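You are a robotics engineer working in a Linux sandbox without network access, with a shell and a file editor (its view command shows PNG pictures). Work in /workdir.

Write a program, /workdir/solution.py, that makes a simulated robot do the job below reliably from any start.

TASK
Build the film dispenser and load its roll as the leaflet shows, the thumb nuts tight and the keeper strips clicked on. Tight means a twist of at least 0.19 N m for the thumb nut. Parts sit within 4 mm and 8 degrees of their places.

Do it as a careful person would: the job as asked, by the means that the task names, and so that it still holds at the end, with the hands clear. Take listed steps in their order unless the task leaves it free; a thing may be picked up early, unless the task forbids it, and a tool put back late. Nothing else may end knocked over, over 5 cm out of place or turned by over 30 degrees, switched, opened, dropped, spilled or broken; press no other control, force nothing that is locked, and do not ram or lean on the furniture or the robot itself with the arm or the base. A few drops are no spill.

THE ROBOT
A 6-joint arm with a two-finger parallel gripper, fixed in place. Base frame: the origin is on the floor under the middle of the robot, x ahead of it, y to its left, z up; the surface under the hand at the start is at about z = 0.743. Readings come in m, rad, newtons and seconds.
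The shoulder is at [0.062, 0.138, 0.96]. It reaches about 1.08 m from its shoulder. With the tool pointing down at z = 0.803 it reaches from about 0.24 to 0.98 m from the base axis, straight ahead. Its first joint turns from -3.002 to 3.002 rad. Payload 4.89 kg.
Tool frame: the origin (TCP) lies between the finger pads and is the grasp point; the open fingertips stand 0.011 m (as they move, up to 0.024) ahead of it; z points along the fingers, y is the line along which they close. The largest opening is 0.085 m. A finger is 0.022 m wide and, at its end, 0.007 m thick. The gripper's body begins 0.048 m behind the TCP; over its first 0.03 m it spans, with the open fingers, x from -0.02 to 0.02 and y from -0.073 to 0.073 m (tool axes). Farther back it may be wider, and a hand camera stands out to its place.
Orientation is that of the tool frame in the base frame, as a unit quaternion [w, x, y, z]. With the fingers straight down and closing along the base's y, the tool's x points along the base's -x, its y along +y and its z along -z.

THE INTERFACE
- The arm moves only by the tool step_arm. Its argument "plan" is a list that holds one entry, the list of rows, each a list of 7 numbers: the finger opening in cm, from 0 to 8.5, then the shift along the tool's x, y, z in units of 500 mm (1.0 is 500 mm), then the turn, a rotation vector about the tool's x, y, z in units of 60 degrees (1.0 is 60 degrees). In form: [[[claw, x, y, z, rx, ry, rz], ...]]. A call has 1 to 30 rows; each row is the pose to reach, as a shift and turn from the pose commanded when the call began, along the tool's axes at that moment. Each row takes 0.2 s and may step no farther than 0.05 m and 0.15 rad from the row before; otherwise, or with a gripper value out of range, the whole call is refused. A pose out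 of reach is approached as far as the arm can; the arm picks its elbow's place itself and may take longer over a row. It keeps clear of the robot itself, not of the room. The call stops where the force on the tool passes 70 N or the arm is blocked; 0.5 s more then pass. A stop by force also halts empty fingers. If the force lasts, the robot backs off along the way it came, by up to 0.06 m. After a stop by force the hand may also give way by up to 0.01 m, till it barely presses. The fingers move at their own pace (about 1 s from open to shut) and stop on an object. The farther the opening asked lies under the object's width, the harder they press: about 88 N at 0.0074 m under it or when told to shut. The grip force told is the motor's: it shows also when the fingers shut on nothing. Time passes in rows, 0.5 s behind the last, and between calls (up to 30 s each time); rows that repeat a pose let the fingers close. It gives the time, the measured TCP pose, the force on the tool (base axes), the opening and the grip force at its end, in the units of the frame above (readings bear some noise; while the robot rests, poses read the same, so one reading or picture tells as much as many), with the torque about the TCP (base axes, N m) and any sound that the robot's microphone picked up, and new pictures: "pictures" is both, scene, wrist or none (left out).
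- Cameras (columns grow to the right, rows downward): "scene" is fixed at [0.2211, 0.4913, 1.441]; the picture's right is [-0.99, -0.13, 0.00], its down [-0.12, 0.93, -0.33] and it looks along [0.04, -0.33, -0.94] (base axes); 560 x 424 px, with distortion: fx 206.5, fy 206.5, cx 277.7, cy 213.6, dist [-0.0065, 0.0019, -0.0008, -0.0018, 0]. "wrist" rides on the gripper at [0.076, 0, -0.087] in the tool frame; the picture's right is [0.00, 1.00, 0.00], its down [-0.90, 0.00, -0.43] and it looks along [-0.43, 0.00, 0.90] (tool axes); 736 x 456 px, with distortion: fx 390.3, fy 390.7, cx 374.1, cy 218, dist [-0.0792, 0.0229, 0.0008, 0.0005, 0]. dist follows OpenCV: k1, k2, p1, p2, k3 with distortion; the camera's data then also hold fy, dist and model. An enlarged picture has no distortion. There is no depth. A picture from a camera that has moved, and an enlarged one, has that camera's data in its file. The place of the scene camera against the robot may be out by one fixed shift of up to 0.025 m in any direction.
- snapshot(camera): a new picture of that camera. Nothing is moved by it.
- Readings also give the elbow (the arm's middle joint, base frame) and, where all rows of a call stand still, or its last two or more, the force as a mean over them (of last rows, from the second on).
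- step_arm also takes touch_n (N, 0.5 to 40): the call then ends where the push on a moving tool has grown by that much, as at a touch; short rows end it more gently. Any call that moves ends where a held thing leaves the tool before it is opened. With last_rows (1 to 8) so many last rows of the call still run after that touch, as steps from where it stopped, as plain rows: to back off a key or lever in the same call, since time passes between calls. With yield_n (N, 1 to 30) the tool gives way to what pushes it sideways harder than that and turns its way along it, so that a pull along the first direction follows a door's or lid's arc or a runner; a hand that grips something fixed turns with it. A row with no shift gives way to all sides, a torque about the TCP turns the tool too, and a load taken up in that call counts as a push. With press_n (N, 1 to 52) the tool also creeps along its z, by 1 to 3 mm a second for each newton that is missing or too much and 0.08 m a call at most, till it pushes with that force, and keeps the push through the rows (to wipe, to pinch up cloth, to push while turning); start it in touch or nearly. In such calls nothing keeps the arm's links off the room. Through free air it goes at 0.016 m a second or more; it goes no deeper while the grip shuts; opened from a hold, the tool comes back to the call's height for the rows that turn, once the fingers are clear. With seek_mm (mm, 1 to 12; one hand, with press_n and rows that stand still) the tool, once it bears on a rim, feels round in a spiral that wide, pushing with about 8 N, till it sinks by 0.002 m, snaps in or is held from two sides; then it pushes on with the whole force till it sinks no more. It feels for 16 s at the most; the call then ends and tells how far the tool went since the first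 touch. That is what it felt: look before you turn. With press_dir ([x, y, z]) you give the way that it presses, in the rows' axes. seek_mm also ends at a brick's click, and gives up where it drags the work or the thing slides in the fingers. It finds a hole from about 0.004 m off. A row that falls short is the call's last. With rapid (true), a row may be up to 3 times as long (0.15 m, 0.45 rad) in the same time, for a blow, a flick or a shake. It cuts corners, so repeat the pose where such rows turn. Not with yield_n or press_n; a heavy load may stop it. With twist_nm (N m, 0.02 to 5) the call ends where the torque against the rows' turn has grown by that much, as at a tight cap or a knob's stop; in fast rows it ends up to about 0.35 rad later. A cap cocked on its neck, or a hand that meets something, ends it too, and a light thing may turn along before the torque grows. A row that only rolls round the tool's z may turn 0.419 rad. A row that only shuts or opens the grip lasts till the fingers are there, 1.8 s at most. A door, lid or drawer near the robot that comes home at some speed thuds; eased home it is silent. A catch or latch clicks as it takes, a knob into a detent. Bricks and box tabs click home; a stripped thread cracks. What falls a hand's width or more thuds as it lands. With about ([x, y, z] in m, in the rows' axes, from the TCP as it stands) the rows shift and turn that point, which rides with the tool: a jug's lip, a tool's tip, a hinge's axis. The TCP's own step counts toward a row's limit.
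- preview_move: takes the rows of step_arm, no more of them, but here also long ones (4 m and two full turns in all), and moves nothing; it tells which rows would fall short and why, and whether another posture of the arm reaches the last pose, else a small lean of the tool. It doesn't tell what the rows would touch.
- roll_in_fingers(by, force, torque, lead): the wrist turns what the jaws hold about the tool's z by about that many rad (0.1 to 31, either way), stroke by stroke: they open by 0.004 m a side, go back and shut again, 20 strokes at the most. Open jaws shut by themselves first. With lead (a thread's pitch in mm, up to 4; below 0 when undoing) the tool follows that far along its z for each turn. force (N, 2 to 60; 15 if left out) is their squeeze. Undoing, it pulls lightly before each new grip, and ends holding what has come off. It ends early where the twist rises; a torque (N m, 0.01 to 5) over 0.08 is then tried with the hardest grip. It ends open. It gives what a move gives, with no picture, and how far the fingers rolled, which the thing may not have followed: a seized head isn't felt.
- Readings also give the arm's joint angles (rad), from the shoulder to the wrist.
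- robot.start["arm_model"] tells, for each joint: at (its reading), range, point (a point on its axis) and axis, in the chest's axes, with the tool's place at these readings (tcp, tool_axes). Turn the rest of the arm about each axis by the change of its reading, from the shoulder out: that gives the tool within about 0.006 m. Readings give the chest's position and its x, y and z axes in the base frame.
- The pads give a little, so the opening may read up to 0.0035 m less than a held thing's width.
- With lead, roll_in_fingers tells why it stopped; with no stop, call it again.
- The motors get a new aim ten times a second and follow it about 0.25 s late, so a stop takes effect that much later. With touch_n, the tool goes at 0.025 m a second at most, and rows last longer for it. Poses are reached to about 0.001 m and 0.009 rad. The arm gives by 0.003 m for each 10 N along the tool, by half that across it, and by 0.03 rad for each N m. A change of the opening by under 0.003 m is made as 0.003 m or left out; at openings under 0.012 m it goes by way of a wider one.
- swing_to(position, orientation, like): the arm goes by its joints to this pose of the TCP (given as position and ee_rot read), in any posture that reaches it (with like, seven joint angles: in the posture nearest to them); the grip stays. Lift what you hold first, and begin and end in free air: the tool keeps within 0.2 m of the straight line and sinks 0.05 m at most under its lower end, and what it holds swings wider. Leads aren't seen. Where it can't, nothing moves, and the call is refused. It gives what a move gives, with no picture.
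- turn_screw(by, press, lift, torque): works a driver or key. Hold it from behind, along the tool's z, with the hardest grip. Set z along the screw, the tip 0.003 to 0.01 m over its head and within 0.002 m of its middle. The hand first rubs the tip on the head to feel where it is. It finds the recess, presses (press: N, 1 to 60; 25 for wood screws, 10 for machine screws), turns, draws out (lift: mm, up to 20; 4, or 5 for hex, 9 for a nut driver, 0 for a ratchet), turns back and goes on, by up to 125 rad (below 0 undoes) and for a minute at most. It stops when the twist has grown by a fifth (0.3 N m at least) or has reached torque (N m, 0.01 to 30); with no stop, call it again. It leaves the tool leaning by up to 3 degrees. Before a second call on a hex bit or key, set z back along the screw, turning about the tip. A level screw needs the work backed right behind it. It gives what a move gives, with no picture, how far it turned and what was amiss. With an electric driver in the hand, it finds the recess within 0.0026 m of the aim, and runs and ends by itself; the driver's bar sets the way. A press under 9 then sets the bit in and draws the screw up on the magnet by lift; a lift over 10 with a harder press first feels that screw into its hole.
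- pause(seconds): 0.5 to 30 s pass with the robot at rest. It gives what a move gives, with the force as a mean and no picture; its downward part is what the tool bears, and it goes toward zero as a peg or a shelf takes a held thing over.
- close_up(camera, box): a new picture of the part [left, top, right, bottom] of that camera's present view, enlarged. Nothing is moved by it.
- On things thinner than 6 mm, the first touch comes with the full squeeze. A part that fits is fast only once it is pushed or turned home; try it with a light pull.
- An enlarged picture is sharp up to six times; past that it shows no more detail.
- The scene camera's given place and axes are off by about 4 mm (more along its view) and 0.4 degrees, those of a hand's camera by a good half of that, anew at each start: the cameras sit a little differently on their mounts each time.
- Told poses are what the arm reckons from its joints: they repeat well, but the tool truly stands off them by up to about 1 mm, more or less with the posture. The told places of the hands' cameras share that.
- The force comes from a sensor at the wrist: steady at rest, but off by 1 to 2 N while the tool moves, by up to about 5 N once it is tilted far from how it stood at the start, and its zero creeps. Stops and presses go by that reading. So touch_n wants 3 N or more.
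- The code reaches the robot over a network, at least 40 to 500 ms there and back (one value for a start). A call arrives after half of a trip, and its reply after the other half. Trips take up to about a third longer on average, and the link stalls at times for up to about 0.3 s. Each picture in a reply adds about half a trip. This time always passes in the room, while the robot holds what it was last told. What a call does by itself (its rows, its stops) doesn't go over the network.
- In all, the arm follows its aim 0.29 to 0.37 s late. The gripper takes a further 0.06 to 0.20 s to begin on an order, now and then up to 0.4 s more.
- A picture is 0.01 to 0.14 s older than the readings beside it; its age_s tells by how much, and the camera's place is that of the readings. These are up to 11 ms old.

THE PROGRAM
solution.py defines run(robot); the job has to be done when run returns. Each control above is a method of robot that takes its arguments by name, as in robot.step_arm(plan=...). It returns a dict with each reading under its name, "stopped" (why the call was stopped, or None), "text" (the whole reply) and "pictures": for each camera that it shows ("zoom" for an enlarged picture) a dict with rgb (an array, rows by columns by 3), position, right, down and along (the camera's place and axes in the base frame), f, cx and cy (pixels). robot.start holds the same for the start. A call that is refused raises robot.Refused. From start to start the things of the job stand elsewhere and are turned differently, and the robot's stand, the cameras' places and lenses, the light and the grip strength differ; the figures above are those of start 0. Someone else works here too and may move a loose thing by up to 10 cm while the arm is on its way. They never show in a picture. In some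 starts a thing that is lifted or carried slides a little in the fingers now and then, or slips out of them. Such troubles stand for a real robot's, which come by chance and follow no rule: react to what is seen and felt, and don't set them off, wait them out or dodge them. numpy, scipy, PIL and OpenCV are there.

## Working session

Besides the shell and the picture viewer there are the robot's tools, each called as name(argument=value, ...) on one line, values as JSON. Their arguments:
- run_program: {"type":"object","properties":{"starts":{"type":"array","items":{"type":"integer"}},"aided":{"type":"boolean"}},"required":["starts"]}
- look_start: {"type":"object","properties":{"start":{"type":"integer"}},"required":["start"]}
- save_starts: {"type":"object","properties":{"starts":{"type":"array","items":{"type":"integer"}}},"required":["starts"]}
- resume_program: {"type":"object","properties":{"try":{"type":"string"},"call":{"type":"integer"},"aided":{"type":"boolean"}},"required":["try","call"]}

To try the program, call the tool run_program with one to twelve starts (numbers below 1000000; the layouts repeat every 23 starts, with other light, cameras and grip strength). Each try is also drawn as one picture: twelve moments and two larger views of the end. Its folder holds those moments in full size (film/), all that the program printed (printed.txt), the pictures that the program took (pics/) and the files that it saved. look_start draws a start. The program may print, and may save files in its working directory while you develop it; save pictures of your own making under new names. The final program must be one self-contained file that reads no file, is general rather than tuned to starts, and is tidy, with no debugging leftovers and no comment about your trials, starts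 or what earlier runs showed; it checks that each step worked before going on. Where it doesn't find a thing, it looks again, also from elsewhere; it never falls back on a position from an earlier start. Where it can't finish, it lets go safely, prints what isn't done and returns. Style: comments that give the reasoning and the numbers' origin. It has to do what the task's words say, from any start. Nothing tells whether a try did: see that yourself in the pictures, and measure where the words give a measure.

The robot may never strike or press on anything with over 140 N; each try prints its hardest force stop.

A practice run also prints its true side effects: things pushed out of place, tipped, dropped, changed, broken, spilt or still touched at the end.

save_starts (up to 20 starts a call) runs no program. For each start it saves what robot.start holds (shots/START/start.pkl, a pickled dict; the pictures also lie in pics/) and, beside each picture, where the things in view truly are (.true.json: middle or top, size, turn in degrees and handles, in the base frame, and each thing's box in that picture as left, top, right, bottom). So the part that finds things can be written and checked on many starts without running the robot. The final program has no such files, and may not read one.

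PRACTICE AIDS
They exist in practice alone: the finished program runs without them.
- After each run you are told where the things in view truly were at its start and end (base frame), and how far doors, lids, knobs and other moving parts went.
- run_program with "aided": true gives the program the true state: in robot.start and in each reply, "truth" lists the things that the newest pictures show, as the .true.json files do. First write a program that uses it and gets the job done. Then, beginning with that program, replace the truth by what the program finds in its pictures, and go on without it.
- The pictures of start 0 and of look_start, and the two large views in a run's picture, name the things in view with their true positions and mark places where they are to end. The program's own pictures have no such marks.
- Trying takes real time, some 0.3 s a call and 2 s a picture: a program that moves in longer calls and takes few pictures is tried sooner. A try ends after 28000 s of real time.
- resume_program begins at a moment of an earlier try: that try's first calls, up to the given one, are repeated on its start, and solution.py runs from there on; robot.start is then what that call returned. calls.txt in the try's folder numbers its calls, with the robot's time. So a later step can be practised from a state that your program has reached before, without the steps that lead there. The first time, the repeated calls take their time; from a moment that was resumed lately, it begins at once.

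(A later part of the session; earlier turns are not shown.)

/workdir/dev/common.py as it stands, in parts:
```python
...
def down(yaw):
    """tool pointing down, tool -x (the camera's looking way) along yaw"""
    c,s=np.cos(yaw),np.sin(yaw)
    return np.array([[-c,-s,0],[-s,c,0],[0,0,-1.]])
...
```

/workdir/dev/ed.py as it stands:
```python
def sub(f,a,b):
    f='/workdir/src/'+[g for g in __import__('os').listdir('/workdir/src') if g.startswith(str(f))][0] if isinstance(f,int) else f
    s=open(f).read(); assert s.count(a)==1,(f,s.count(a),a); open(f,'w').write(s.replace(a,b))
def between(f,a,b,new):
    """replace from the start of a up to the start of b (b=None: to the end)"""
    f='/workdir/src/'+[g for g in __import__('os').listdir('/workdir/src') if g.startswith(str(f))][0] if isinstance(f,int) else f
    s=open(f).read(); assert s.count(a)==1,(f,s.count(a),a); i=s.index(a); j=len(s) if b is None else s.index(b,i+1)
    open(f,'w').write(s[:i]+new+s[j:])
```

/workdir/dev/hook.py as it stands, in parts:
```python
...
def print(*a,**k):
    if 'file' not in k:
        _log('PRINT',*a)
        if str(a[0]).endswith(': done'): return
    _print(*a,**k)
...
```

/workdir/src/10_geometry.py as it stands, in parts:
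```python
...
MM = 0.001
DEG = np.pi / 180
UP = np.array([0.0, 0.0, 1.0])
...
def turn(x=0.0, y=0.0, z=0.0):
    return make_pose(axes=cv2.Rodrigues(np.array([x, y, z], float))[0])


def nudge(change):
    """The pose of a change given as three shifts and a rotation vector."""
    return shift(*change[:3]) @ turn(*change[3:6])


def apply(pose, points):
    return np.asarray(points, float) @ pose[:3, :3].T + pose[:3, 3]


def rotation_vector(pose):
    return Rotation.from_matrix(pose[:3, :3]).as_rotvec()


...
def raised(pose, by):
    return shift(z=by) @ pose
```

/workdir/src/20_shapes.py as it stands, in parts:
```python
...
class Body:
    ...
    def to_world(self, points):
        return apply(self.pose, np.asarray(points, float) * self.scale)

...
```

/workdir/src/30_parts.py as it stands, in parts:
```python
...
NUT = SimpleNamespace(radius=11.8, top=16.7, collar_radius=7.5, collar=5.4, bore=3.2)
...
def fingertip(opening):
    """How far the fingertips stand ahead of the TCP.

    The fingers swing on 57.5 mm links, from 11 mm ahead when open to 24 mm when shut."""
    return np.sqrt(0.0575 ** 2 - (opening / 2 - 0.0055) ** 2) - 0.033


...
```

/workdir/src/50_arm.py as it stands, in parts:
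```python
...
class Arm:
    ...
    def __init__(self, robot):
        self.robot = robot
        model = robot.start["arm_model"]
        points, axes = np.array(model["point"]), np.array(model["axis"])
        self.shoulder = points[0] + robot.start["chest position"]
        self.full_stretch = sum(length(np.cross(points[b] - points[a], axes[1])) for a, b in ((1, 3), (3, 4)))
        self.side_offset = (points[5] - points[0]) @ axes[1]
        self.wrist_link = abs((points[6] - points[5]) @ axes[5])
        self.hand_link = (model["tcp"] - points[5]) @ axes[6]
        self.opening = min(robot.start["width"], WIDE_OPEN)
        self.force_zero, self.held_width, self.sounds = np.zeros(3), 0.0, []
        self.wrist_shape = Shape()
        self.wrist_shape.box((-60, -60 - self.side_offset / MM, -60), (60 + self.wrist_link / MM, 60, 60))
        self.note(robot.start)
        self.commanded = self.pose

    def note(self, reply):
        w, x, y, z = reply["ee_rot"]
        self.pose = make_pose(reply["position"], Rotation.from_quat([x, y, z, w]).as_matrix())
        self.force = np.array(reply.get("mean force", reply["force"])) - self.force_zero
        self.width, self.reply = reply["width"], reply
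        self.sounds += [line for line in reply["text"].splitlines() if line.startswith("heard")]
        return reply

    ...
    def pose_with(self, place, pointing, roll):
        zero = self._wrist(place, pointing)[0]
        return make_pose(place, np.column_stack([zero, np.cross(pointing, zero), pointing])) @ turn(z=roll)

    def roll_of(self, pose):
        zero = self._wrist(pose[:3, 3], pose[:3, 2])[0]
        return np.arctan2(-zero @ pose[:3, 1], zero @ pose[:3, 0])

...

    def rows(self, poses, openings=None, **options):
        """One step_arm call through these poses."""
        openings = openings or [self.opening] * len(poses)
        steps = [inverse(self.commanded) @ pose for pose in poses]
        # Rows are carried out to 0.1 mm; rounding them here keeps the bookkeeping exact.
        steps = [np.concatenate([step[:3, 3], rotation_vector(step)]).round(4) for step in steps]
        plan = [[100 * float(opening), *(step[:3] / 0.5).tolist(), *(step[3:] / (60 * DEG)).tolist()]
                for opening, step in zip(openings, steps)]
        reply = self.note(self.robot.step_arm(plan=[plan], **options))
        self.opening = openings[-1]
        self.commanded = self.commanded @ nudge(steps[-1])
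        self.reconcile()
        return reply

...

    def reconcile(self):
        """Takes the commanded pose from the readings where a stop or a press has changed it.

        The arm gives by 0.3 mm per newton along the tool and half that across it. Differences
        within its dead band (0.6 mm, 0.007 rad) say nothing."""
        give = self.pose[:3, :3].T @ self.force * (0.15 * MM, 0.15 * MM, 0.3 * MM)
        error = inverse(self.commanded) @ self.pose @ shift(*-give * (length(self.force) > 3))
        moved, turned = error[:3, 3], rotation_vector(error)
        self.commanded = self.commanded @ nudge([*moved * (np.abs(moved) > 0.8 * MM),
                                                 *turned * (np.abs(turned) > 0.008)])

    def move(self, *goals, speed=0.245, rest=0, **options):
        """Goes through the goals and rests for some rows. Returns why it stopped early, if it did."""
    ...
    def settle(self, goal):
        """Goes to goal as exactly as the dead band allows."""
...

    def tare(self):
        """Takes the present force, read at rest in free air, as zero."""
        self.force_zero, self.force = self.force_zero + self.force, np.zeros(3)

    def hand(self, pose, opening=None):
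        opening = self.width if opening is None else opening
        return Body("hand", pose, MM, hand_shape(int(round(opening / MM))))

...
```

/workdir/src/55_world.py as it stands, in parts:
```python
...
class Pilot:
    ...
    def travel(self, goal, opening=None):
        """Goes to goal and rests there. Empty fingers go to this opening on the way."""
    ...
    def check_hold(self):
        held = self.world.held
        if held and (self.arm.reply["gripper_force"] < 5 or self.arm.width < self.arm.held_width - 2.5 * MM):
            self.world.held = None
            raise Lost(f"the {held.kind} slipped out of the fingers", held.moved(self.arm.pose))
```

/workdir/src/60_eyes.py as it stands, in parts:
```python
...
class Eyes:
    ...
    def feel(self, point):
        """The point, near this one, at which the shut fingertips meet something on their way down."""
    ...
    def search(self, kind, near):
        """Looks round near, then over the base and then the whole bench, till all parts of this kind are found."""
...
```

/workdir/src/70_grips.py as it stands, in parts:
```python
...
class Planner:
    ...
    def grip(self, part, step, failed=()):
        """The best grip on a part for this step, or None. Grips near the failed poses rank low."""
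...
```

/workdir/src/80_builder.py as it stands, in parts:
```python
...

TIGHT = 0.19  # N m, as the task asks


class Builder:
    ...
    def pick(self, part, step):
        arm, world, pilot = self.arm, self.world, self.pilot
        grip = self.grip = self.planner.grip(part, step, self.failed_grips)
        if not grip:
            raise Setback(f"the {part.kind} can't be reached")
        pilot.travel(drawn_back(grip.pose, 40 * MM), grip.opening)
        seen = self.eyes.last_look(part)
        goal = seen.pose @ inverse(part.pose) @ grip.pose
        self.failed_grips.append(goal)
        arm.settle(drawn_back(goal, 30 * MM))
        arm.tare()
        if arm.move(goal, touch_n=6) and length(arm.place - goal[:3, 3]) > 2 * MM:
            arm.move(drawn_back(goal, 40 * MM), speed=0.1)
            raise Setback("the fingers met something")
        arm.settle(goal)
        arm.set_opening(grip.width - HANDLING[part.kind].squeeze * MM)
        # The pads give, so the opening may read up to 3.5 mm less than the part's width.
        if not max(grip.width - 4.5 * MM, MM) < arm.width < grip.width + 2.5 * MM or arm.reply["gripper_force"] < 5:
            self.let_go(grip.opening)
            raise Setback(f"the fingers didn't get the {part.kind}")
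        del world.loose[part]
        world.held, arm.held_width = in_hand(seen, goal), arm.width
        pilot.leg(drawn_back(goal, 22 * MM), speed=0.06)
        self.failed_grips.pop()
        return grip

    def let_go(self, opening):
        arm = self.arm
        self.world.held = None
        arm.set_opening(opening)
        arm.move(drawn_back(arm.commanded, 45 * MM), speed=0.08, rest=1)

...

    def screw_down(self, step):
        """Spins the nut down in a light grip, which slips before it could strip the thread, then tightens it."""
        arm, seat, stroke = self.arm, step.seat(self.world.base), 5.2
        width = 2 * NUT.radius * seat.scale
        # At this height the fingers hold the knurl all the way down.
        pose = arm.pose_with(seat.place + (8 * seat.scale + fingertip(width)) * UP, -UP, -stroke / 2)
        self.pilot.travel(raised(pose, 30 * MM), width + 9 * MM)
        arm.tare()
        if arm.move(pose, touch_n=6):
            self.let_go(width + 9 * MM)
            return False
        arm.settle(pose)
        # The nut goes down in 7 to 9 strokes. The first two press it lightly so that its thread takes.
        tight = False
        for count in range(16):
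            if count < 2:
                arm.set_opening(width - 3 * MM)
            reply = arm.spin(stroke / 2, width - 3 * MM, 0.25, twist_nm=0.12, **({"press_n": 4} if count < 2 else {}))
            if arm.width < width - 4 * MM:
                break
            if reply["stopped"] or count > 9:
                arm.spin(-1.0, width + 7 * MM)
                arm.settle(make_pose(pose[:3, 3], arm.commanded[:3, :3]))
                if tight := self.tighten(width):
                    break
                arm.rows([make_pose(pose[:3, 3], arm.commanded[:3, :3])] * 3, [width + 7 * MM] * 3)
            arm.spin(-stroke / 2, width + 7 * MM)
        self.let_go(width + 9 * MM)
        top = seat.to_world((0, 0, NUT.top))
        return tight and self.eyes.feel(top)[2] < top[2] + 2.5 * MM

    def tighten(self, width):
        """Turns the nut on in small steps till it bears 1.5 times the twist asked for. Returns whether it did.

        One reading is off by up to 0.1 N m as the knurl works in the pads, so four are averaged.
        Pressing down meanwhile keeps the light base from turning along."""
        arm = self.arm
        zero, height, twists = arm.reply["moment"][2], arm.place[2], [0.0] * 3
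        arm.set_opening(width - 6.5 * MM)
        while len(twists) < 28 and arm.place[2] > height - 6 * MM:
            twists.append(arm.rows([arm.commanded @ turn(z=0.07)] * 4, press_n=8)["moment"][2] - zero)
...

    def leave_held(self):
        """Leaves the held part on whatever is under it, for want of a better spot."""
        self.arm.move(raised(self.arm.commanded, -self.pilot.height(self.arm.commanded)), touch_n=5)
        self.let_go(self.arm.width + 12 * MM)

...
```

```bash
cd /workdir; cat > /tmp/e.py <<'E'
exec(open('/workdir/dev/ed.py').read())
between(50,'    def rows(self, poses','    def reconcile','''    def send(self, steps, openings=None, **options):
        """One step_arm call. Each step is a shift and a rotation vector from the commanded pose."""
        openings = openings or [self.opening] * len(steps)
        # Rows are carried out to 0.1 mm; rounding them here keeps the bookkeeping exact.
        steps = np.round(steps, 4)
        plan = np.column_stack([100 * np.array(openings), steps[:, :3] / 0.5, steps[:, 3:] / (60 * DEG)])
        reply = self.note(self.robot.step_arm(plan=[plan.tolist()], **options))
        self.opening, self.commanded = openings[-1], self.commanded @ nudge(steps[-1])
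        self.reconcile()
        return reply

    def rows(self, poses, openings=None, **options):
        steps = [inverse(self.commanded) @ pose for pose in poses]
        return self.send([[*step[:3, 3], *rotation_vector(step)] for step in steps], openings, **options)

    def rolling(self, roll, pace, place):
        """Steps that take the TCP to a place close by and then turn the last joint to roll, by pace (rad) a row."""
        angle, aside = roll - self.roll_of(self.commanded), apply(inverse(self.commanded), place)
        return [[*aside, 0, 0, part] for part in np.linspace(0, angle, int(np.ceil(abs(angle) / pace)) + 1)]

''')
sub(50,'self.force_zero, self.held_width, self.sounds = np.zeros(3), 0.0, []','self.force_zero, self.twist_zero, self.held_width, self.sounds = np.zeros(3), 0.0, 0.0, []')
sub(50,'''        self.width, self.reply = reply["width"], reply
''','''        self.twist = reply["moment"][2] - self.twist_zero
        self.width, self.squeezing = reply["width"], reply["gripper_force"] > 5
''')
between(50,'    def tare(self)','    def hand(','''    def tare(self):
        """Takes the present force and twist, read at rest in free air, as zero."""
        self.force_zero, self.force = self.force_zero + self.force, np.zeros(3)
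        self.twist_zero, self.twist = self.twist_zero + self.twist, 0.0

''')
sub(55,'(self.arm.reply["gripper_force"] < 5 or','(not self.arm.squeezing or')
sub(80,'''if not max(grip.width - 4.5 * MM, MM) < arm.width < grip.width + 2.5 * MM or arm.reply["gripper_force"] < 5:''','''if not (arm.squeezing and max(grip.width - 4.5 * MM, MM) < arm.width < grip.width + 2.5 * MM):''')
between(80,'    def screw_down(','    def leave_held','''    def screw_down(self, step):
        """Screws a nut home. Returns whether it ends tight and right down on its cheek."""
        arm, seat = self.arm, step.seat(self.world.base)
        width, top = 2 * NUT.radius * seat.scale, seat.to_world((0, 0, NUT.top))
        # At this height the fingers hold the knurl all the way down.
        pose = arm.pose_with(seat.place + (8 * seat.scale + fingertip(width)) * UP, -UP, -STROKE / 2)
        self.pilot.travel(raised(pose, 30 * MM), width + 9 * MM)
        arm.tare()
        tight = not arm.move(pose, touch_n=6) and self.spin_down(pose, width)
        self.let_go(width + 9 * MM)
        return tight and self.eyes.feel(top)[2] < top[2] + 2.5 * MM

    def spin_down(self, pose, width):
        """Spins the nut down in a light grip, which slips before it could strip the thread, then tightens it.

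        Pressing down meanwhile makes the thread take and keeps the light base from turning along."""
        arm = self.arm
        arm.settle(pose)
        place = arm.commanded[:3, 3]
        # The thread takes about 8 strokes; after 10, the nut must be slipping in the fingers.
        for count in range(14):
            if not self.regrip(place, -STROKE / 2, width, 3 * MM):
                break
            reply = arm.send(arm.rolling(STROKE / 2, 0.25, arm.commanded[:3, 3]), twist_nm=0.12, press_n=4)
            if (reply["stopped"] or count > 9) and self.regrip(place, -1.0, width, 6.5 * MM) and self.tighten():
                return True
        return False

    def regrip(self, place, roll, width, squeeze):
        """Opens the fingers, turns them back to roll and shuts them. Returns whether they hold the nut squarely."""
        arm = self.arm
        steps = [np.zeros(6), *arm.rolling(roll, 0.4, place)]
        openings = [width + 7 * MM] * len(steps) + [width - squeeze] * 2
        stopped = arm.send(steps + steps[-1:] * 2, openings, twist_nm=0.2)["stopped"]
        return not stopped and arm.squeezing and abs(arm.width - width) < 2 * MM

    def tighten(self):
        """Turns the nut on in small steps till it bears 1.5 times the twist asked for. Returns whether it did.

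        One reading is off by up to 0.1 N m as the knurl works in the pads, so four are averaged."""
        arm = self.arm
        height, twists = arm.place[2], [0.0] * 3
        while len(twists) < 28 and arm.squeezing and arm.place[2] > height - 6 * MM:
            arm.rows([arm.commanded @ turn(z=0.07)] * 4, press_n=8)
            twists.append(arm.twist)
            if np.mean(twists[-4:]) > 1.5 * TIGHT:
                return True
        return False

''')
sub(80,'TIGHT = 0.19  # N m, as the task asks\n','TIGHT = 0.19  # N m, as the task asks\nSTROKE = 5.2  # rad that a nut is turned in one grip, most of the last joint\'s range\n')
E
python3 /tmp/e.py; grep -n "\.reply\|spin(" src/*.py dev/hook.py dev/drop.py; cat > dev/m4.py <<'E'
import re,sys,glob,collections,numpy as np
D=collections.defaultdict(list)
for f in sorted(sum((glob.glob('/workdir/runs/'+p+'/log.txt') for p in sys.argv[1:]),[])):
    prev=None; kind=None
    for l in open(f):
        if "doesn't seem" in l or 'INJECT' in l: break
        m=re.search(r'fit (locate_held|last_look) (\w+) ([\d.]+)/([\d.]+)',l)
        if m:
            kind=m[2]; v=(float(m[3]),float(m[4]))
            if m[1]=='last_look': D[m[1],kind].append(v[1])
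            elif prev is None: prev=v
            else:
                if kind not in('bar','roller','roll'): D[m[1],kind].append((v if v[0]>prev[0]+.08 else prev)[1])
                prev=None; held=True; continue
        m=re.search(r'ends (\w+) ([\d.]+)/([\d.]+)',l)
        if m and held: D['locate_held',m[1]].append(float(m[3]))
        held=False
        m=re.search(r'lower short (\S+)',l)
        if m: D['short',kind].append(float(m[1]))
for k in sorted(D): print(k,len(D[k]),np.percentile(D[k],[0,5,50,95,100]).round(2))
E
python3 dev/m4.py '030*'
```

```text
('last_look', 'bar') 22 [0.72 0.88 0.92 0.94 0.94]
('last_look', 'cheek') 24 [0.03 0.74 0.9  0.96 0.97]
('last_look', 'dish') 10 [0.96 0.96 0.98 0.99 0.99]
('last_look', 'keeper') 20 [0.92 0.93 1.   1.   1.  ]
('last_look', 'nut') 47 [0.01 0.05 0.98 1.   1.  ]
('last_look', 'post') 11 [0.92 0.92 0.95 0.97 0.97]
('last_look', 'roll') 10 [0.81 0.86 0.94 0.97 0.97]
('last_look', 'roller') 22 [0.86 0.86 0.89 0.91 0.92]
('locate_held', 'bar') 20 [0.66 0.69 0.78 0.85 0.85]
('locate_held', 'cheek') 20 [0.89 0.9  0.94 0.95 0.96]
('locate_held', 'dish') 10 [0.94 0.94 0.97 0.98 0.98]
('locate_held', 'keeper') 20 [0.81 0.86 0.94 0.97 0.97]
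('locate_held', 'nut') 54 [0.83 0.85 0.9  0.95 0.96]
('locate_held', 'post') 10 [0.81 0.81 0.86 0.9  0.9 ]
('locate_held', 'roll') 10 [0.84 0.87 0.94 0.98 0.98]
('locate_held', 'roller') 23 [0.8  0.8  0.84 0.88 0.88]
('short', 'bar') 22 [0.4  0.5  1.95 2.3  4.1 ]
('short', 'cheek') 22 [-0.3   0.4   1.    3.16 13.5 ]
('short', 'dish') 10 [0.7  0.79 1.1  1.77 2.  ]
('short', 'keeper') 20 [-0.3  -0.11  1.2   1.61  1.8 ]
('short', 'nut') 41 [ 1.4  4.7  6.   9.1 14.7]
('short', 'post') 10 [ 0.    0.14  4.65 10.63 10.9 ]
('short', 'roll') 10 [-0.4   0.28  1.7   2.64  3.  ]
('short', 'roller') 22 [0.3  0.61 1.55 5.15 5.7 ]
```

```bash
cd /workdir; ls; ls src dev; wc -l src/*; ls runs | tail -20; cat dev/mk.sh
```

```text
__pycache__
dev
dump.py
log.txt
pics
runs
shots
solution.py
src
start0
dev:
bases.txt
cal.pkl
cal1.py
cal2.py
col.py
common.py
det1.py
det2.py
dims.py
drop.py
ed.py
exp_common.py
hook.py
ktest.py
lay.py
lg.sh
lib.py
m1.py
m2.py
m3.py
m4.py
mk.sh
mont.py
plan1.py
t1.py
t10.py
t11.py
t12.py
t2.py
t3.py
t4.py
t5.py
t6.py
t7.py
t8.py
t9.py

src:
00_head.py
10_geometry.py
20_shapes.py
30_parts.py
40_camera.py
45_finding.py
50_arm.py
55_world.py
60_eyes.py
70_grips.py
80_builder.py
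    17 src/00_head.py
    74 src/10_geometry.py
   177 src/20_shapes.py
   217 src/30_parts.py
   219 src/40_camera.py
   371 src/45_finding.py
   170 src/50_arm.py
   163 src/55_world.py
   294 src/60_eyes.py
   183 src/70_grips.py
   288 src/80_builder.py
  2173 total
031_start10
031_start11
031_start13
031_start14
031_start17
031_start2
031_start3
031_start4
031_start7
031_start8
032_start0
032_start1
032_start2
032_start3
032_start4
032_start8
033_start10
033_start13
033_start17
033_start5
cd /workdir; cat src/*.py dev/hook.py $1 > solution.py; python3 -m py_compile solution.py
```

```bash
cd /workdir; cat src/80_builder.py
```

```text
# --------------------------------------------------------------------------
# Building.
# --------------------------------------------------------------------------

TIGHT = 0.19  # N m, as the task asks
STROKE = 5.2  # rad that a nut is turned in one grip, most of the last joint's range


class Builder:
    ATTEMPTS = 10

    def __init__(self, robot):
        self.robot, self.arm, self.world = robot, Arm(robot), World()
        self.pilot = Pilot(self.arm, self.world)
        self.eyes, self.planner = Eyes(robot, self.pilot), Planner(self.pilot)
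        self.done, self.tight, self.failed_grips, self.grip = [], set(), [], None

    def build(self):
        self.persist("looking round", self.eyes.set_up)
        # Later work may disturb earlier work, so it is checked before the keepers lock it in, and at the end.
        locking = [step.kind for step in STEPS].index("keeper")
        for stage in (STEPS[:locking], STEPS[locking:]):
            for step in stage:
                self.complete(step)
            pictures = self.persist("checking", lambda: list(self.eyes.views_along_slots(self.world.base.middle, 0.38)))
            for step in stage:
                if {self.eyes.sees_fitted(step, picture) for picture in pictures} - {None} == {False}:
                    self.done.remove(step)
                    self.complete(step)

    def complete(self, step):
        self.failed_grips = []
        self.persist(step.name, functools.partial(self.do, step))
        self.done.append(step)
        print(f"{step.name}: done")

    def persist(self, name, action):
        lost = None
        for _ in range(self.ATTEMPTS):
            try:
                if lost:
                    part, lost = lost, None
                    self.eyes.search(part.kind, part.middle)
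                return action()
            except (Setback, self.robot.Refused) as setback:
                print(f"{name}: {setback}")
                lost = setback.part if isinstance(setback, Lost) else None
        raise Setback(f"{name}: giving up")

    def do(self, step):
        world = self.world
        if step.name not in world.fitted:
            self.bring(step)
        if step.kind == "nut" and step not in self.tight and self.screw_down(step):
            self.tight.add(step)
        pictures = self.eyes.views_along_slots(step.seat(world.base).middle, 0.33 if step.kind in RODS else 0.26)
        if not any(self.eyes.sees_fitted(step, picture) for picture in pictures):
            self.tight.discard(step)
            world.add(world.fitted.pop(step.name).moved(world.base.pose), 1.0)
            raise Setback("it doesn't seem to be in its place")
        if step.kind == "nut" and step not in self.tight:
            raise Setback("it didn't get tight")

    def bring(self, step):
        """Gets a part into the step's seat, setting it down on the way if it needs another grip."""
        world = self.world
        for _ in range(5):
            if world.held:
                self.set_down()
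            part = self.eyes.inspect(self.choose(step))
            # A keeper counts only once its click has been heard.
            if step.holds(world.base, part) and step.kind != "keeper":
                return world.enter(step)
            if self.pick(part, step).fits:
                return self.place(step)
        raise Setback("no grip was found to fit it in")

    # ---- Taking and leaving parts ----

    def choose(self, step):
        """The part to take: one that has fallen on the base and is in the way, or else the easiest."""
        world = self.world
        if not world.likeliest(step.kind):
            self.eyes.search(step.kind, world.base.place)
        parts = world.likeliest(step.kind)
        if not parts:
            self.eyes.false_leads.clear()
            raise Setback(f"no {step.kind} was found")
        parts = [part for part in parts if clearance([part], [world.base], 0.06) < 0.06 and
                 world.floor(part.middle) > world.table] or parts
        grips = [grip for part in parts if (grip := self.planner.grip(part, step, self.failed_grips))]
        return min(grips, key=lambda grip: grip.cost).part if grips else parts[0]

    def pick(self, part, step):
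        arm, world, pilot = self.arm, self.world, self.pilot
        grip = self.grip = self.planner.grip(part, step, self.failed_grips)
        if not grip:
            raise Setback(f"the {part.kind} can't be reached")
        pilot.travel(drawn_back(grip.pose, 40 * MM), grip.opening)
        seen = self.eyes.last_look(part)
        goal = seen.pose @ inverse(part.pose) @ grip.pose
        self.failed_grips.append(goal)
        arm.settle(drawn_back(goal, 30 * MM))
        arm.tare()
        if arm.move(goal, touch_n=6) and length(arm.place - goal[:3, 3]) > 2 * MM:
            arm.move(drawn_back(goal, 40 * MM), speed=0.1)
            raise Setback("the fingers met something")
        arm.settle(goal)
        arm.set_opening(grip.width - HANDLING[part.kind].squeeze * MM)
        # The pads give, so the opening may read up to 3.5 mm less than the part's width.
        if not (arm.squeezing and max(grip.width - 4.5 * MM, MM) < arm.width < grip.width + 2.5 * MM):
            self.let_go(grip.opening)
            raise Setback(f"the fingers didn't get the {part.kind}")
        del world.loose[part]
        world.held, arm.held_width = in_hand(seen, goal), arm.width
        pilot.leg(drawn_back(goal, 22 * MM), speed=0.06)
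        self.failed_grips.pop()
        return grip

    def let_go(self, opening):
        arm = self.arm
        self.world.held = None
        arm.set_opening(opening)
        arm.move(drawn_back(arm.commanded, 45 * MM), speed=0.08, rest=1)

    def lower(self, goal):
        """Lowers the held part till it rests on something. Returns how far above goal that is."""
        arm = self.arm
        arm.tare()
        arm.move(raised(arm.commanded, goal[2, 3] - arm.place[2] - 6 * MM), speed=0.014, touch_n=4.5)
        self.pilot.check_hold()
        return arm.place[2] - goal[2, 3]

    def set_down(self):
        """Puts the held part on the table, to be taken anew."""
        arm, world = self.arm, self.world
        goal = self.planner.setting_down(arm.width)
        self.pilot.travel(raised(goal, 25 * MM))
        self.lower(goal)
        world.add(world.held.moved(goal), 0.9)
        opening = arm.width + 12 * MM
        if abs(goal[2, 1]) > 0.6:
            # The part stands on an edge between slanted pads. Loosened and drawn off level, they tip it over.
            world.held, opening = None, arm.width + 2 * MM
            arm.set_opening(opening)
            arm.move(shift(*-25 * MM * unit(goal[:2, 2])) @ arm.commanded, speed=0.03)
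        self.let_go(opening)

    # ---- Fitting parts ----

    def line_up(self, step):
        """Holds the part over its seat and measures both in one picture, so that the camera's errors cancel.

        Returns the tool's pose with the part seated, and the opening for letting go."""
        arm, world, eyes = self.arm, self.world, self.eyes
        above = HANDLING[step.kind].rim * world.base.scale + 15 * MM
        measured, seat = False, step.seat(world.base)
        for _ in range(6):
            placing = self.planner.placing(step, world.held, self.grip.width)
            if not placing:
                raise Setback("it can't be fitted in this grip")
            goal = seat.pose @ placing[0]
            change = inverse(arm.pose) @ raised(goal, above)
            if measured and length(change[:3, 3]) < 4 * MM and length(rotation_vector(change)) < 0.04:
                return goal, placing[1]
            self.pilot.travel(raised(goal, above))
            picture = eyes.look()
            held = eyes.locate_held(picture)
            measured = eyes.locate_base(picture, [held])
            if not measured:
                eyes.find_base_again()
            seat = eyes.locate_seat(step, picture, held) if measured else step.seat(world.base)
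        raise Setback("it could not be lined up")

    def place(self, step):
        arm, world, how = self.arm, self.world, HANDLING[step.kind]
        scale = world.base.scale
        for _ in range(3):
            goal, opening = self.line_up(step)
            arm.settle(raised(goal, how.rim * scale + 4 * MM))
            arm.sounds.clear()
            short = self.lower(goal)
            if self.seat(step, goal, short):
                world.enter(step)
                self.let_go(opening)
                return
            self.pilot.leg(raised(goal, how.rim * scale + 15 * MM), speed=0.05)
        raise Setback("it didn't go into its place")

    def press(self, force, rows=4, **options):
        arm = self.arm
        reply = arm.rows([arm.commanded] * rows, press_n=force, press_dir=(-arm.commanded[2, :3]).tolist(), **options)
        self.pilot.check_hold()
        return reply

    def seat(self, step, goal, short):
        """Brings a part home from where it has touched down. Returns whether it went in."""
        arm, how, scale = self.arm, HANDLING[step.kind], self.world.base.scale
        if step.kind == "keeper":
            for force in (12, 26, 40, 52):
                self.press(force)
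                if any("snap" in sound for sound in arm.sounds):
                    return True
            return False
        if step.kind in RODS:
            # A rod would turn between the pads if it were pressed on one end.
            return short < 4.5 * MM
        found = how.rest * scale + min(6 * MM, 0.55 * (how.rim - how.rest) * scale)
        if short > found:
            self.press(8, seek_mm=3)
        if step.kind in ("post", "dish"):
            self.press(14)
        return arm.place[2] - goal[2, 3] < found

    def screw_down(self, step):
        """Screws a nut home. Returns whether it ends tight and right down on its cheek."""
        arm, seat = self.arm, step.seat(self.world.base)
        width, top = 2 * NUT.radius * seat.scale, seat.to_world((0, 0, NUT.top))
        # At this height the fingers hold the knurl all the way down.
        pose = arm.pose_with(seat.place + (8 * seat.scale + fingertip(width)) * UP, -UP, -STROKE / 2)
        self.pilot.travel(raised(pose, 30 * MM), width + 9 * MM)
        arm.tare()
        tight = not arm.move(pose, touch_n=6) and self.spin_down(pose, width)
        self.let_go(width + 9 * MM)
        return tight and self.eyes.feel(top)[2] < top[2] + 2.5 * MM

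    def spin_down(self, pose, width):
        """Spins the nut down in a light grip, which slips before it could strip the thread, then tightens it.

        Pressing down meanwhile makes the thread take and keeps the light base from turning along."""
        arm = self.arm
        arm.settle(pose)
        place = arm.commanded[:3, 3]
        # The thread takes about 8 strokes; after 10, the nut must be slipping in the fingers.
        for count in range(14):
            if not self.regrip(place, -STROKE / 2, width, 3 * MM):
                break
            reply = arm.send(arm.rolling(STROKE / 2, 0.25, arm.commanded[:3, 3]), twist_nm=0.12, press_n=4)
            if (reply["stopped"] or count > 9) and self.regrip(place, -1.0, width, 6.5 * MM) and self.tighten():
                return True
        return False

    def regrip(self, place, roll, width, squeeze):
        """Opens the fingers, turns them back to roll and shuts them. Returns whether they hold the nut squarely."""
        arm = self.arm
        steps = [np.zeros(6), *arm.rolling(roll, 0.4, place)]
        openings = [width + 7 * MM] * len(steps) + [width - squeeze] * 2
        stopped = arm.send(steps + steps[-1:] * 2, openings, twist_nm=0.2)["stopped"]
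        return not stopped and arm.squeezing and abs(arm.width - width) < 2 * MM

    def tighten(self):
        """Turns the nut on in small steps till it bears 1.5 times the twist asked for. Returns whether it did.

        One reading is off by up to 0.1 N m as the knurl works in the pads, so four are averaged."""
        arm = self.arm
        height, twists = arm.place[2], [0.0] * 3
        while len(twists) < 28 and arm.squeezing and arm.place[2] > height - 6 * MM:
            arm.rows([arm.commanded @ turn(z=0.07)] * 4, press_n=8)
            twists.append(arm.twist)
            if np.mean(twists[-4:]) > 1.5 * TIGHT:
                return True
        return False

    def leave_held(self):
        """Leaves the held part on whatever is under it, for want of a better spot."""
        self.arm.move(raised(self.arm.commanded, -self.pilot.height(self.arm.commanded)), touch_n=5)
        self.let_go(self.arm.width + 12 * MM)

    def stand_clear(self):
        """Empties the hand and takes it up, well over the dispenser's 0.1 m."""
        arm, pilot = self.arm, self.pilot
        for empty_hand in (self.set_down, self.leave_held):
            if self.world.held:
                with contextlib.suppress(Setback, self.robot.Refused):
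                    empty_hand()
        arm.move(pilot.at_height(arm.commanded, max(pilot.height(arm.commanded), 0.16)), speed=0.12)


def run(robot):
    builder = Builder(robot)
    try:
        builder.build()
    except Setback as setback:
        print(setback)
    finally:
        left = [step.name for step in STEPS if step not in builder.done]
        print("Not done: " + ", ".join(left) if left else "The dispenser is built and loaded.")
        builder.stand_clear()
```

```bash
cd /workdir; cat src/50_arm.py src/55_world.py
```

```text
# --------------------------------------------------------------------------
# The arm.
# --------------------------------------------------------------------------

WIDE_OPEN = 0.085
ROW_TIME = 0.2
MAX_ROLL = 2.85  # of the last joint, which ends at 2.96 rad


class Setback(Exception):
    """A step didn't work out; the caller may look again and retry."""


class Lost(Setback):
    """A part is no longer where it was; part gives its last known pose."""

    def __init__(self, message, part):
        super().__init__(message)
        self.part = part


class Arm:
    """Moves the tool between poses and keeps track of the commanded one, to which rows refer."""

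    def __init__(self, robot):
        self.robot = robot
        model = robot.start["arm_model"]
        points, axes = np.array(model["point"]), np.array(model["axis"])
        self.shoulder = points[0] + robot.start["chest position"]
        self.full_stretch = sum(length(np.cross(points[b] - points[a], axes[1])) for a, b in ((1, 3), (3, 4)))
        self.side_offset = (points[5] - points[0]) @ axes[1]
        self.wrist_link = abs((points[6] - points[5]) @ axes[5])
        self.hand_link = (model["tcp"] - points[5]) @ axes[6]
        self.opening = min(robot.start["width"], WIDE_OPEN)
        self.force_zero, self.twist_zero, self.held_width, self.sounds = np.zeros(3), 0.0, 0.0, []
        self.wrist_shape = Shape()
        self.wrist_shape.box((-60, -60 - self.side_offset / MM, -60), (60 + self.wrist_link / MM, 60, 60))
        self.note(robot.start)
        self.commanded = self.pose

    def note(self, reply):
        w, x, y, z = reply["ee_rot"]
        self.pose = make_pose(reply["position"], Rotation.from_quat([x, y, z, w]).as_matrix())
        self.force = np.array(reply.get("mean force", reply["force"])) - self.force_zero
        self.twist = reply["moment"][2] - self.twist_zero
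        self.width, self.squeezing = reply["width"], reply["gripper_force"] > 5
        self.sounds += [line for line in reply["text"].splitlines() if line.startswith("heard")]
        return reply

    @property
    def place(self):
        return self.pose[:3, 3]

    def outward(self, place):
        return unit((place - self.shoulder) * (1, 1, 0))

    def radius(self, place):
        return length((place - self.shoulder)[..., :2])

    def _wrist(self, place, pointing):
        """The tool's x axis with the last joint at zero, and the span from shoulder to wrist."""
        knuckle = place - self.hand_link * pointing - self.shoulder
        swing = bearing(knuckle) - np.arcsin(min(self.side_offset / length(knuckle[:2]), 1))
        zero = unit(np.cross(level(swing + np.pi / 2), pointing))
        wrist = knuckle + self.wrist_link * zero
        return zero, np.hypot(wrist @ level(swing), wrist[2])

    def pose_with(self, place, pointing, roll):
        zero = self._wrist(place, pointing)[0]
        return make_pose(place, np.column_stack([zero, np.cross(pointing, zero), pointing])) @ turn(z=roll)

    def roll_of(self, pose):
        zero = self._wrist(pose[:3, 3], pose[:3, 2])[0]
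        return np.arctan2(-zero @ pose[:3, 1], zero @ pose[:3, 0])

    def reaches(self, pose, spare=0.003):
        span = self._wrist(pose[:3, 3], pose[:3, 2])[1]
        return 0.2 < span < self.full_stretch - spare and abs(self.roll_of(pose)) < MAX_ROLL

    def between(self, start, goal, shares):
        """Poses on the straight way; the last joint turns evenly, so it never meets its ends."""
        first, last = self.roll_of(start), self.roll_of(goal)
        return [self.pose_with((1 - s) * start[:3, 3] + s * goal[:3, 3],
                               unit((1 - s) * start[:3, 2] + s * goal[:3, 2]), (1 - s) * first + s * last)
                for s in shares]

    def way(self, start, goal, speed):
        """Rows from start to goal, each within the limits of 0.05 m and 0.15 rad."""
        count = int(np.ceil(length(goal[:3, 3] - start[:3, 3]) / min(speed * ROW_TIME, 0.049))) or 1
        while True:
            poses = self.between(start, goal, np.arange(count + 1) / count)
            worst = max(length(rotation_vector(inverse(a) @ b)) for a, b in zip(poses, poses[1:]))
            if worst < 0.14:
                return poses[1:]
            count = int(count * worst / 0.14) + 1

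    def send(self, steps, openings=None, **options):
        """One step_arm call. Each step is a shift and a rotation vector from the commanded pose."""
        openings = openings or [self.opening] * len(steps)
        # Rows are carried out to 0.1 mm; rounding them here keeps the bookkeeping exact.
        steps = np.round(steps, 4)
        plan = np.column_stack([100 * np.array(openings), steps[:, :3] / 0.5, steps[:, 3:] / (60 * DEG)])
        reply = self.note(self.robot.step_arm(plan=[plan.tolist()], **options))
        self.opening, self.commanded = openings[-1], self.commanded @ nudge(steps[-1])
        self.reconcile()
        return reply

    def rows(self, poses, openings=None, **options):
        steps = [inverse(self.commanded) @ pose for pose in poses]
        return self.send([[*step[:3, 3], *rotation_vector(step)] for step in steps], openings, **options)

    def rolling(self, roll, pace, place):
        """Steps that take the TCP to a place close by and then turn the last joint to roll, by pace (rad) a row."""
        angle, aside = roll - self.roll_of(self.commanded), apply(inverse(self.commanded), place)
        return [[*aside, 0, 0, part] for part in np.linspace(0, angle, int(np.ceil(abs(angle) / pace)) + 1)]

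    def reconcile(self):
        """Takes the commanded pose from the readings where a stop or a press has changed it.

        The arm gives by 0.3 mm per newton along the tool and half that across it. Differences
        within its dead band (0.6 mm, 0.007 rad) say nothing."""
        give = self.pose[:3, :3].T @ self.force * (0.15 * MM, 0.15 * MM, 0.3 * MM)
        error = inverse(self.commanded) @ self.pose @ shift(*-give * (length(self.force) > 3))
        moved, turned = error[:3, 3], rotation_vector(error)
        self.commanded = self.commanded @ nudge([*moved * (np.abs(moved) > 0.8 * MM),
                                                 *turned * (np.abs(turned) > 0.008)])

    def move(self, *goals, speed=0.245, rest=0, **options):
        """Goes through the goals and rests for some rows. Returns why it stopped early, if it did."""
        poses = [self.commanded]
        for goal in goals:
            poses += self.way(poses[-1], goal, speed)
        poses = poses[1:] + poses[-1:] * rest
        while poses:
            # A call has 30 rows, and a rotation vector flips over at half a turn.
            count = sum(1 for _ in itertools.takewhile(
                lambda pose: length(rotation_vector(inverse(self.commanded) @ pose)) < 2.4, poses[:30]))
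            stopped = self.rows(poses[:count], **options)["stopped"]
            if stopped:
                return stopped
            poses = poses[count:]
        return None

    def settle(self, goal):
        """Goes to goal as exactly as the dead band allows."""
        self.move(goal, speed=0.05, rest=1)
        for _ in range(3):
            error = goal[:3, 3] - self.place
            if length(error[:2]) < 0.45 * MM:
                break
            self.move(shift(*error[:2]) @ self.commanded, rest=1)

    def set_opening(self, opening):
        self.rows([self.commanded] * 2, [float(np.clip(opening, 0, WIDE_OPEN))] * 2)

    def tare(self):
        """Takes the present force and twist, read at rest in free air, as zero."""
        self.force_zero, self.force = self.force_zero + self.force, np.zeros(3)
        self.twist_zero, self.twist = self.twist_zero + self.twist, 0.0

    def hand(self, pose, opening=None):
        opening = self.width if opening is None else opening
        return Body("hand", pose, MM, hand_shape(int(round(opening / MM))))

    def wrist(self, pose):
        """The wrist's joints, which don't roll with the tool."""
        knuckle = pose @ turn(z=-self.roll_of(pose)) @ shift(z=-self.hand_link)
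        return Body("wrist", knuckle, MM, self.wrist_shape)


# --------------------------------------------------------------------------
# What stands where, and moving about between it.
# --------------------------------------------------------------------------

TABLE_GUESS = 0.743  # as the task gives it; the fingertips feel the true height
SURE = 0.3           # sightings that a part's edges bear out score over this, mere guesses under it


class World:
    def __init__(self):
        self.base = self.rest = self.outline = None
        # Until the leaflet has been seen, anything up to its height may be in the way.
        unknown = Shape()
        unknown.box((-2, -2, 0), (2, 2, 0.29))
        self.leaflet = Body("leaflet", shift(z=TABLE_GUESS), 1.0, unknown)
        self.loose = {}    # part: how well it was seen
        self.fitted = {}   # name of the step: its part, in the base's frame
        self.held = None   # in the tool's frame

    @property
    def table(self):
        return self.base.place[2] if self.base else TABLE_GUESS

    def enter(self, step):
        self.fitted[step.name] = step.seat(self.base.at(np.eye(4)))
        self.loose = {part: seen for part, seen in self.loose.items()
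                      if self.missing()[part.kind] and not (part.kind == step.kind and step.holds(self.base, part))}

    def on_base(self):
        return [part.moved(self.base.pose) for part in self.fitted.values()]

    def floor(self, point):
        """The height of the plate or the table under this point."""
        over = (np.abs(self.base.to_own(point)[:2]) < (BASE.half_length, BASE.half_width)).all()
        return self.table + over * BASE.top * self.base.scale

    def inside_edge(self, point):
        """How far the point is inside the table's edge."""
        return cv2.pointPolygonTest(self.outline, (float(point[0]), float(point[1])), True)

    def fixed(self):
        return [body for body in (self.base, self.leaflet, *self.on_base()) if body]

    def obstacles(self, but=None):
        return [body for body in (*self.fixed(), *self.loose, self.rest) if body and body is not but]

    def missing(self):
        """How many parts of each kind are neither fitted nor held."""
        placed = [part.kind for part in (*self.fitted.values(), self.held) if part]
        return collections.Counter(step.kind for step in STEPS) - collections.Counter(placed)

    def likeliest(self, kind):
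        parts = sorted((part for part in self.loose if part.kind == kind), key=self.loose.get, reverse=True)
        return parts[:self.missing()[kind]]

    def all_found(self, *kinds):
        return all(sum(self.loose[part] > SURE for part in self.likeliest(kind)) == self.missing()[kind]
                   for kind in kinds)

    def add(self, part, quality):
        """Enters a sighting, unless a better one claims its place. Mere guesses go once they aren't needed."""
        rivals = [other for other in self.loose if same_place(part, other)]
        if all(self.loose[other] <= quality for other in rivals):
            self.loose = {other: seen for other, seen in self.loose.items() if other not in rivals}
            self.loose[part] = quality
        if self.all_found(part.kind):
            self.loose = {other: seen for other, seen in self.loose.items() if seen > SURE or other.kind != part.kind}


class Pilot:
    """Takes the hand, and what it holds, from pose to pose without touching anything."""

    def __init__(self, arm, world):
        self.arm, self.world = arm, world

    def bodies(self, pose, opening=None):
        held = [self.world.held.moved(pose)] if self.world.held else []
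        return [self.arm.hand(pose, opening), self.arm.wrist(pose), *held]

    def free(self, pose, gap, opening=None):
        return (self.arm.reaches(pose, 0.001) and self.arm.radius(pose[:3, 3]) > 0.25
                and clearance(self.bodies(pose, opening), self.world.obstacles(), gap) >= gap)

    def height(self, pose):
        """How high the lowest point of the hand and its load is over the table."""
        return min(body.bounds[0][2] for body in self.bodies(pose, 0.0)) - self.world.table

    def at_height(self, pose, height):
        """The pose brought to that height, and drawn in if the arm's reach demands it."""
        pose = raised(pose, height - self.height(pose))
        for _ in range(30):
            if self.arm.reaches(pose):
                break
            pose = shift(*-5 * MM * self.arm.outward(pose[:3, 3])) @ pose
        return pose

    def profile(self, poses, floors, opening):
        """The least heights, none under its floor, at which these poses clear everything, or None."""
        heights = []
        for pose, floor in zip(poses, floors):
            trials = floor + np.array([0, 0.012, 0.024, 0.036, 0.05, 0.065, 0.085, 0.11, 0.15, 0.2, 0.26, 0.32])
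            heights.append(next((h for h in trials if self.free(self.at_height(pose, h), 13 * MM, opening)), None))
            if heights[-1] is None:
                return None
        # The arm lags and cuts corners, so it rises a row early, and by no more than 25 mm a row.
        rows = np.arange(len(poses))
        return (np.array(heights) - 25 * MM * np.maximum(np.abs(rows - rows[:, None]) - 1, 0)).max(1)

    def route(self, goal, opening):
        """Poses of a free way from above the tool to above goal: straight, or bent to keep low.

        A part is carried low and over the table, so that a fall would do little harm. While some
        part's place is unknown, and with an empty hand, the way is higher than any part."""
        arm, world, start = self.arm, self.world, self.arm.commanded
        low = 0.022 if world.held and world.all_found(*LIES) else 0.065
        half, span = arm.between(start, goal, [0.5])[0], (goal - start)[:3, 3] * (1, 1, 0)
        routes = []
        for bend in (0, 0.25, -0.25, 0.5, -0.5):
            corner = shift(*bend * np.cross(UP, span)) @ half
            poses = [start, *arm.way(start, corner, 0.12), *arm.way(corner, goal, 0.12)]
            if bend and world.held and world.inside_edge(corner[:3, 3]) < 0.08:
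                continue
            heights = self.profile(poses, [low if world.held else max(low, self.height(pose)) for pose in poses], opening)
            if heights is not None:
                heights[[0, -1]] = np.maximum(heights[[0, -1]], (self.height(start), self.height(goal)))
                routes.append(((heights ** 2).sum(), [self.at_height(*entry) for entry in zip(poses, heights)]))
                if not world.held or length(span) < 0.1:
                    break
        if not routes:
            raise Setback("there is no free way")
        return min(routes, key=lambda entry: entry[0])[1]

    def travel(self, goal, opening=None):
        """Goes to goal and rests there. Empty fingers go to this opening on the way."""
        arm, held = self.arm, self.world.held
        opening = None if held else opening
        first, *across = self.route(goal, opening)
        if length(first[:3, 3] - arm.commanded[:3, 3]) > 2 * MM:
            self.leg(first, speed=0.12)
        arm.opening = arm.opening if opening is None else opening
        # An empty hand goes twice as fast.
        across = across if held else across[::-2][::-1]
        if length(across[-1][:3, 3] - goal[:3, 3]) > 2 * MM:
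            self.leg(*across)
            self.leg(goal, speed=0.12, rest=2)
        else:
            self.leg(*across[:-1], goal, rest=2)
        if opening is not None and abs(arm.width - opening) > 3 * MM:
            arm.set_opening(opening)

    def leg(self, *goals, **options):
        stopped = self.arm.move(*goals, **options)
        self.check_hold()
        if stopped:
            raise Setback(f"the arm was stopped: {stopped}")

    def check_hold(self):
        held = self.world.held
        if held and (not self.arm.squeezing or self.arm.width < self.arm.held_width - 2.5 * MM):
            self.world.held = None
            raise Lost(f"the {held.kind} slipped out of the fingers", held.moved(self.arm.pose))
```

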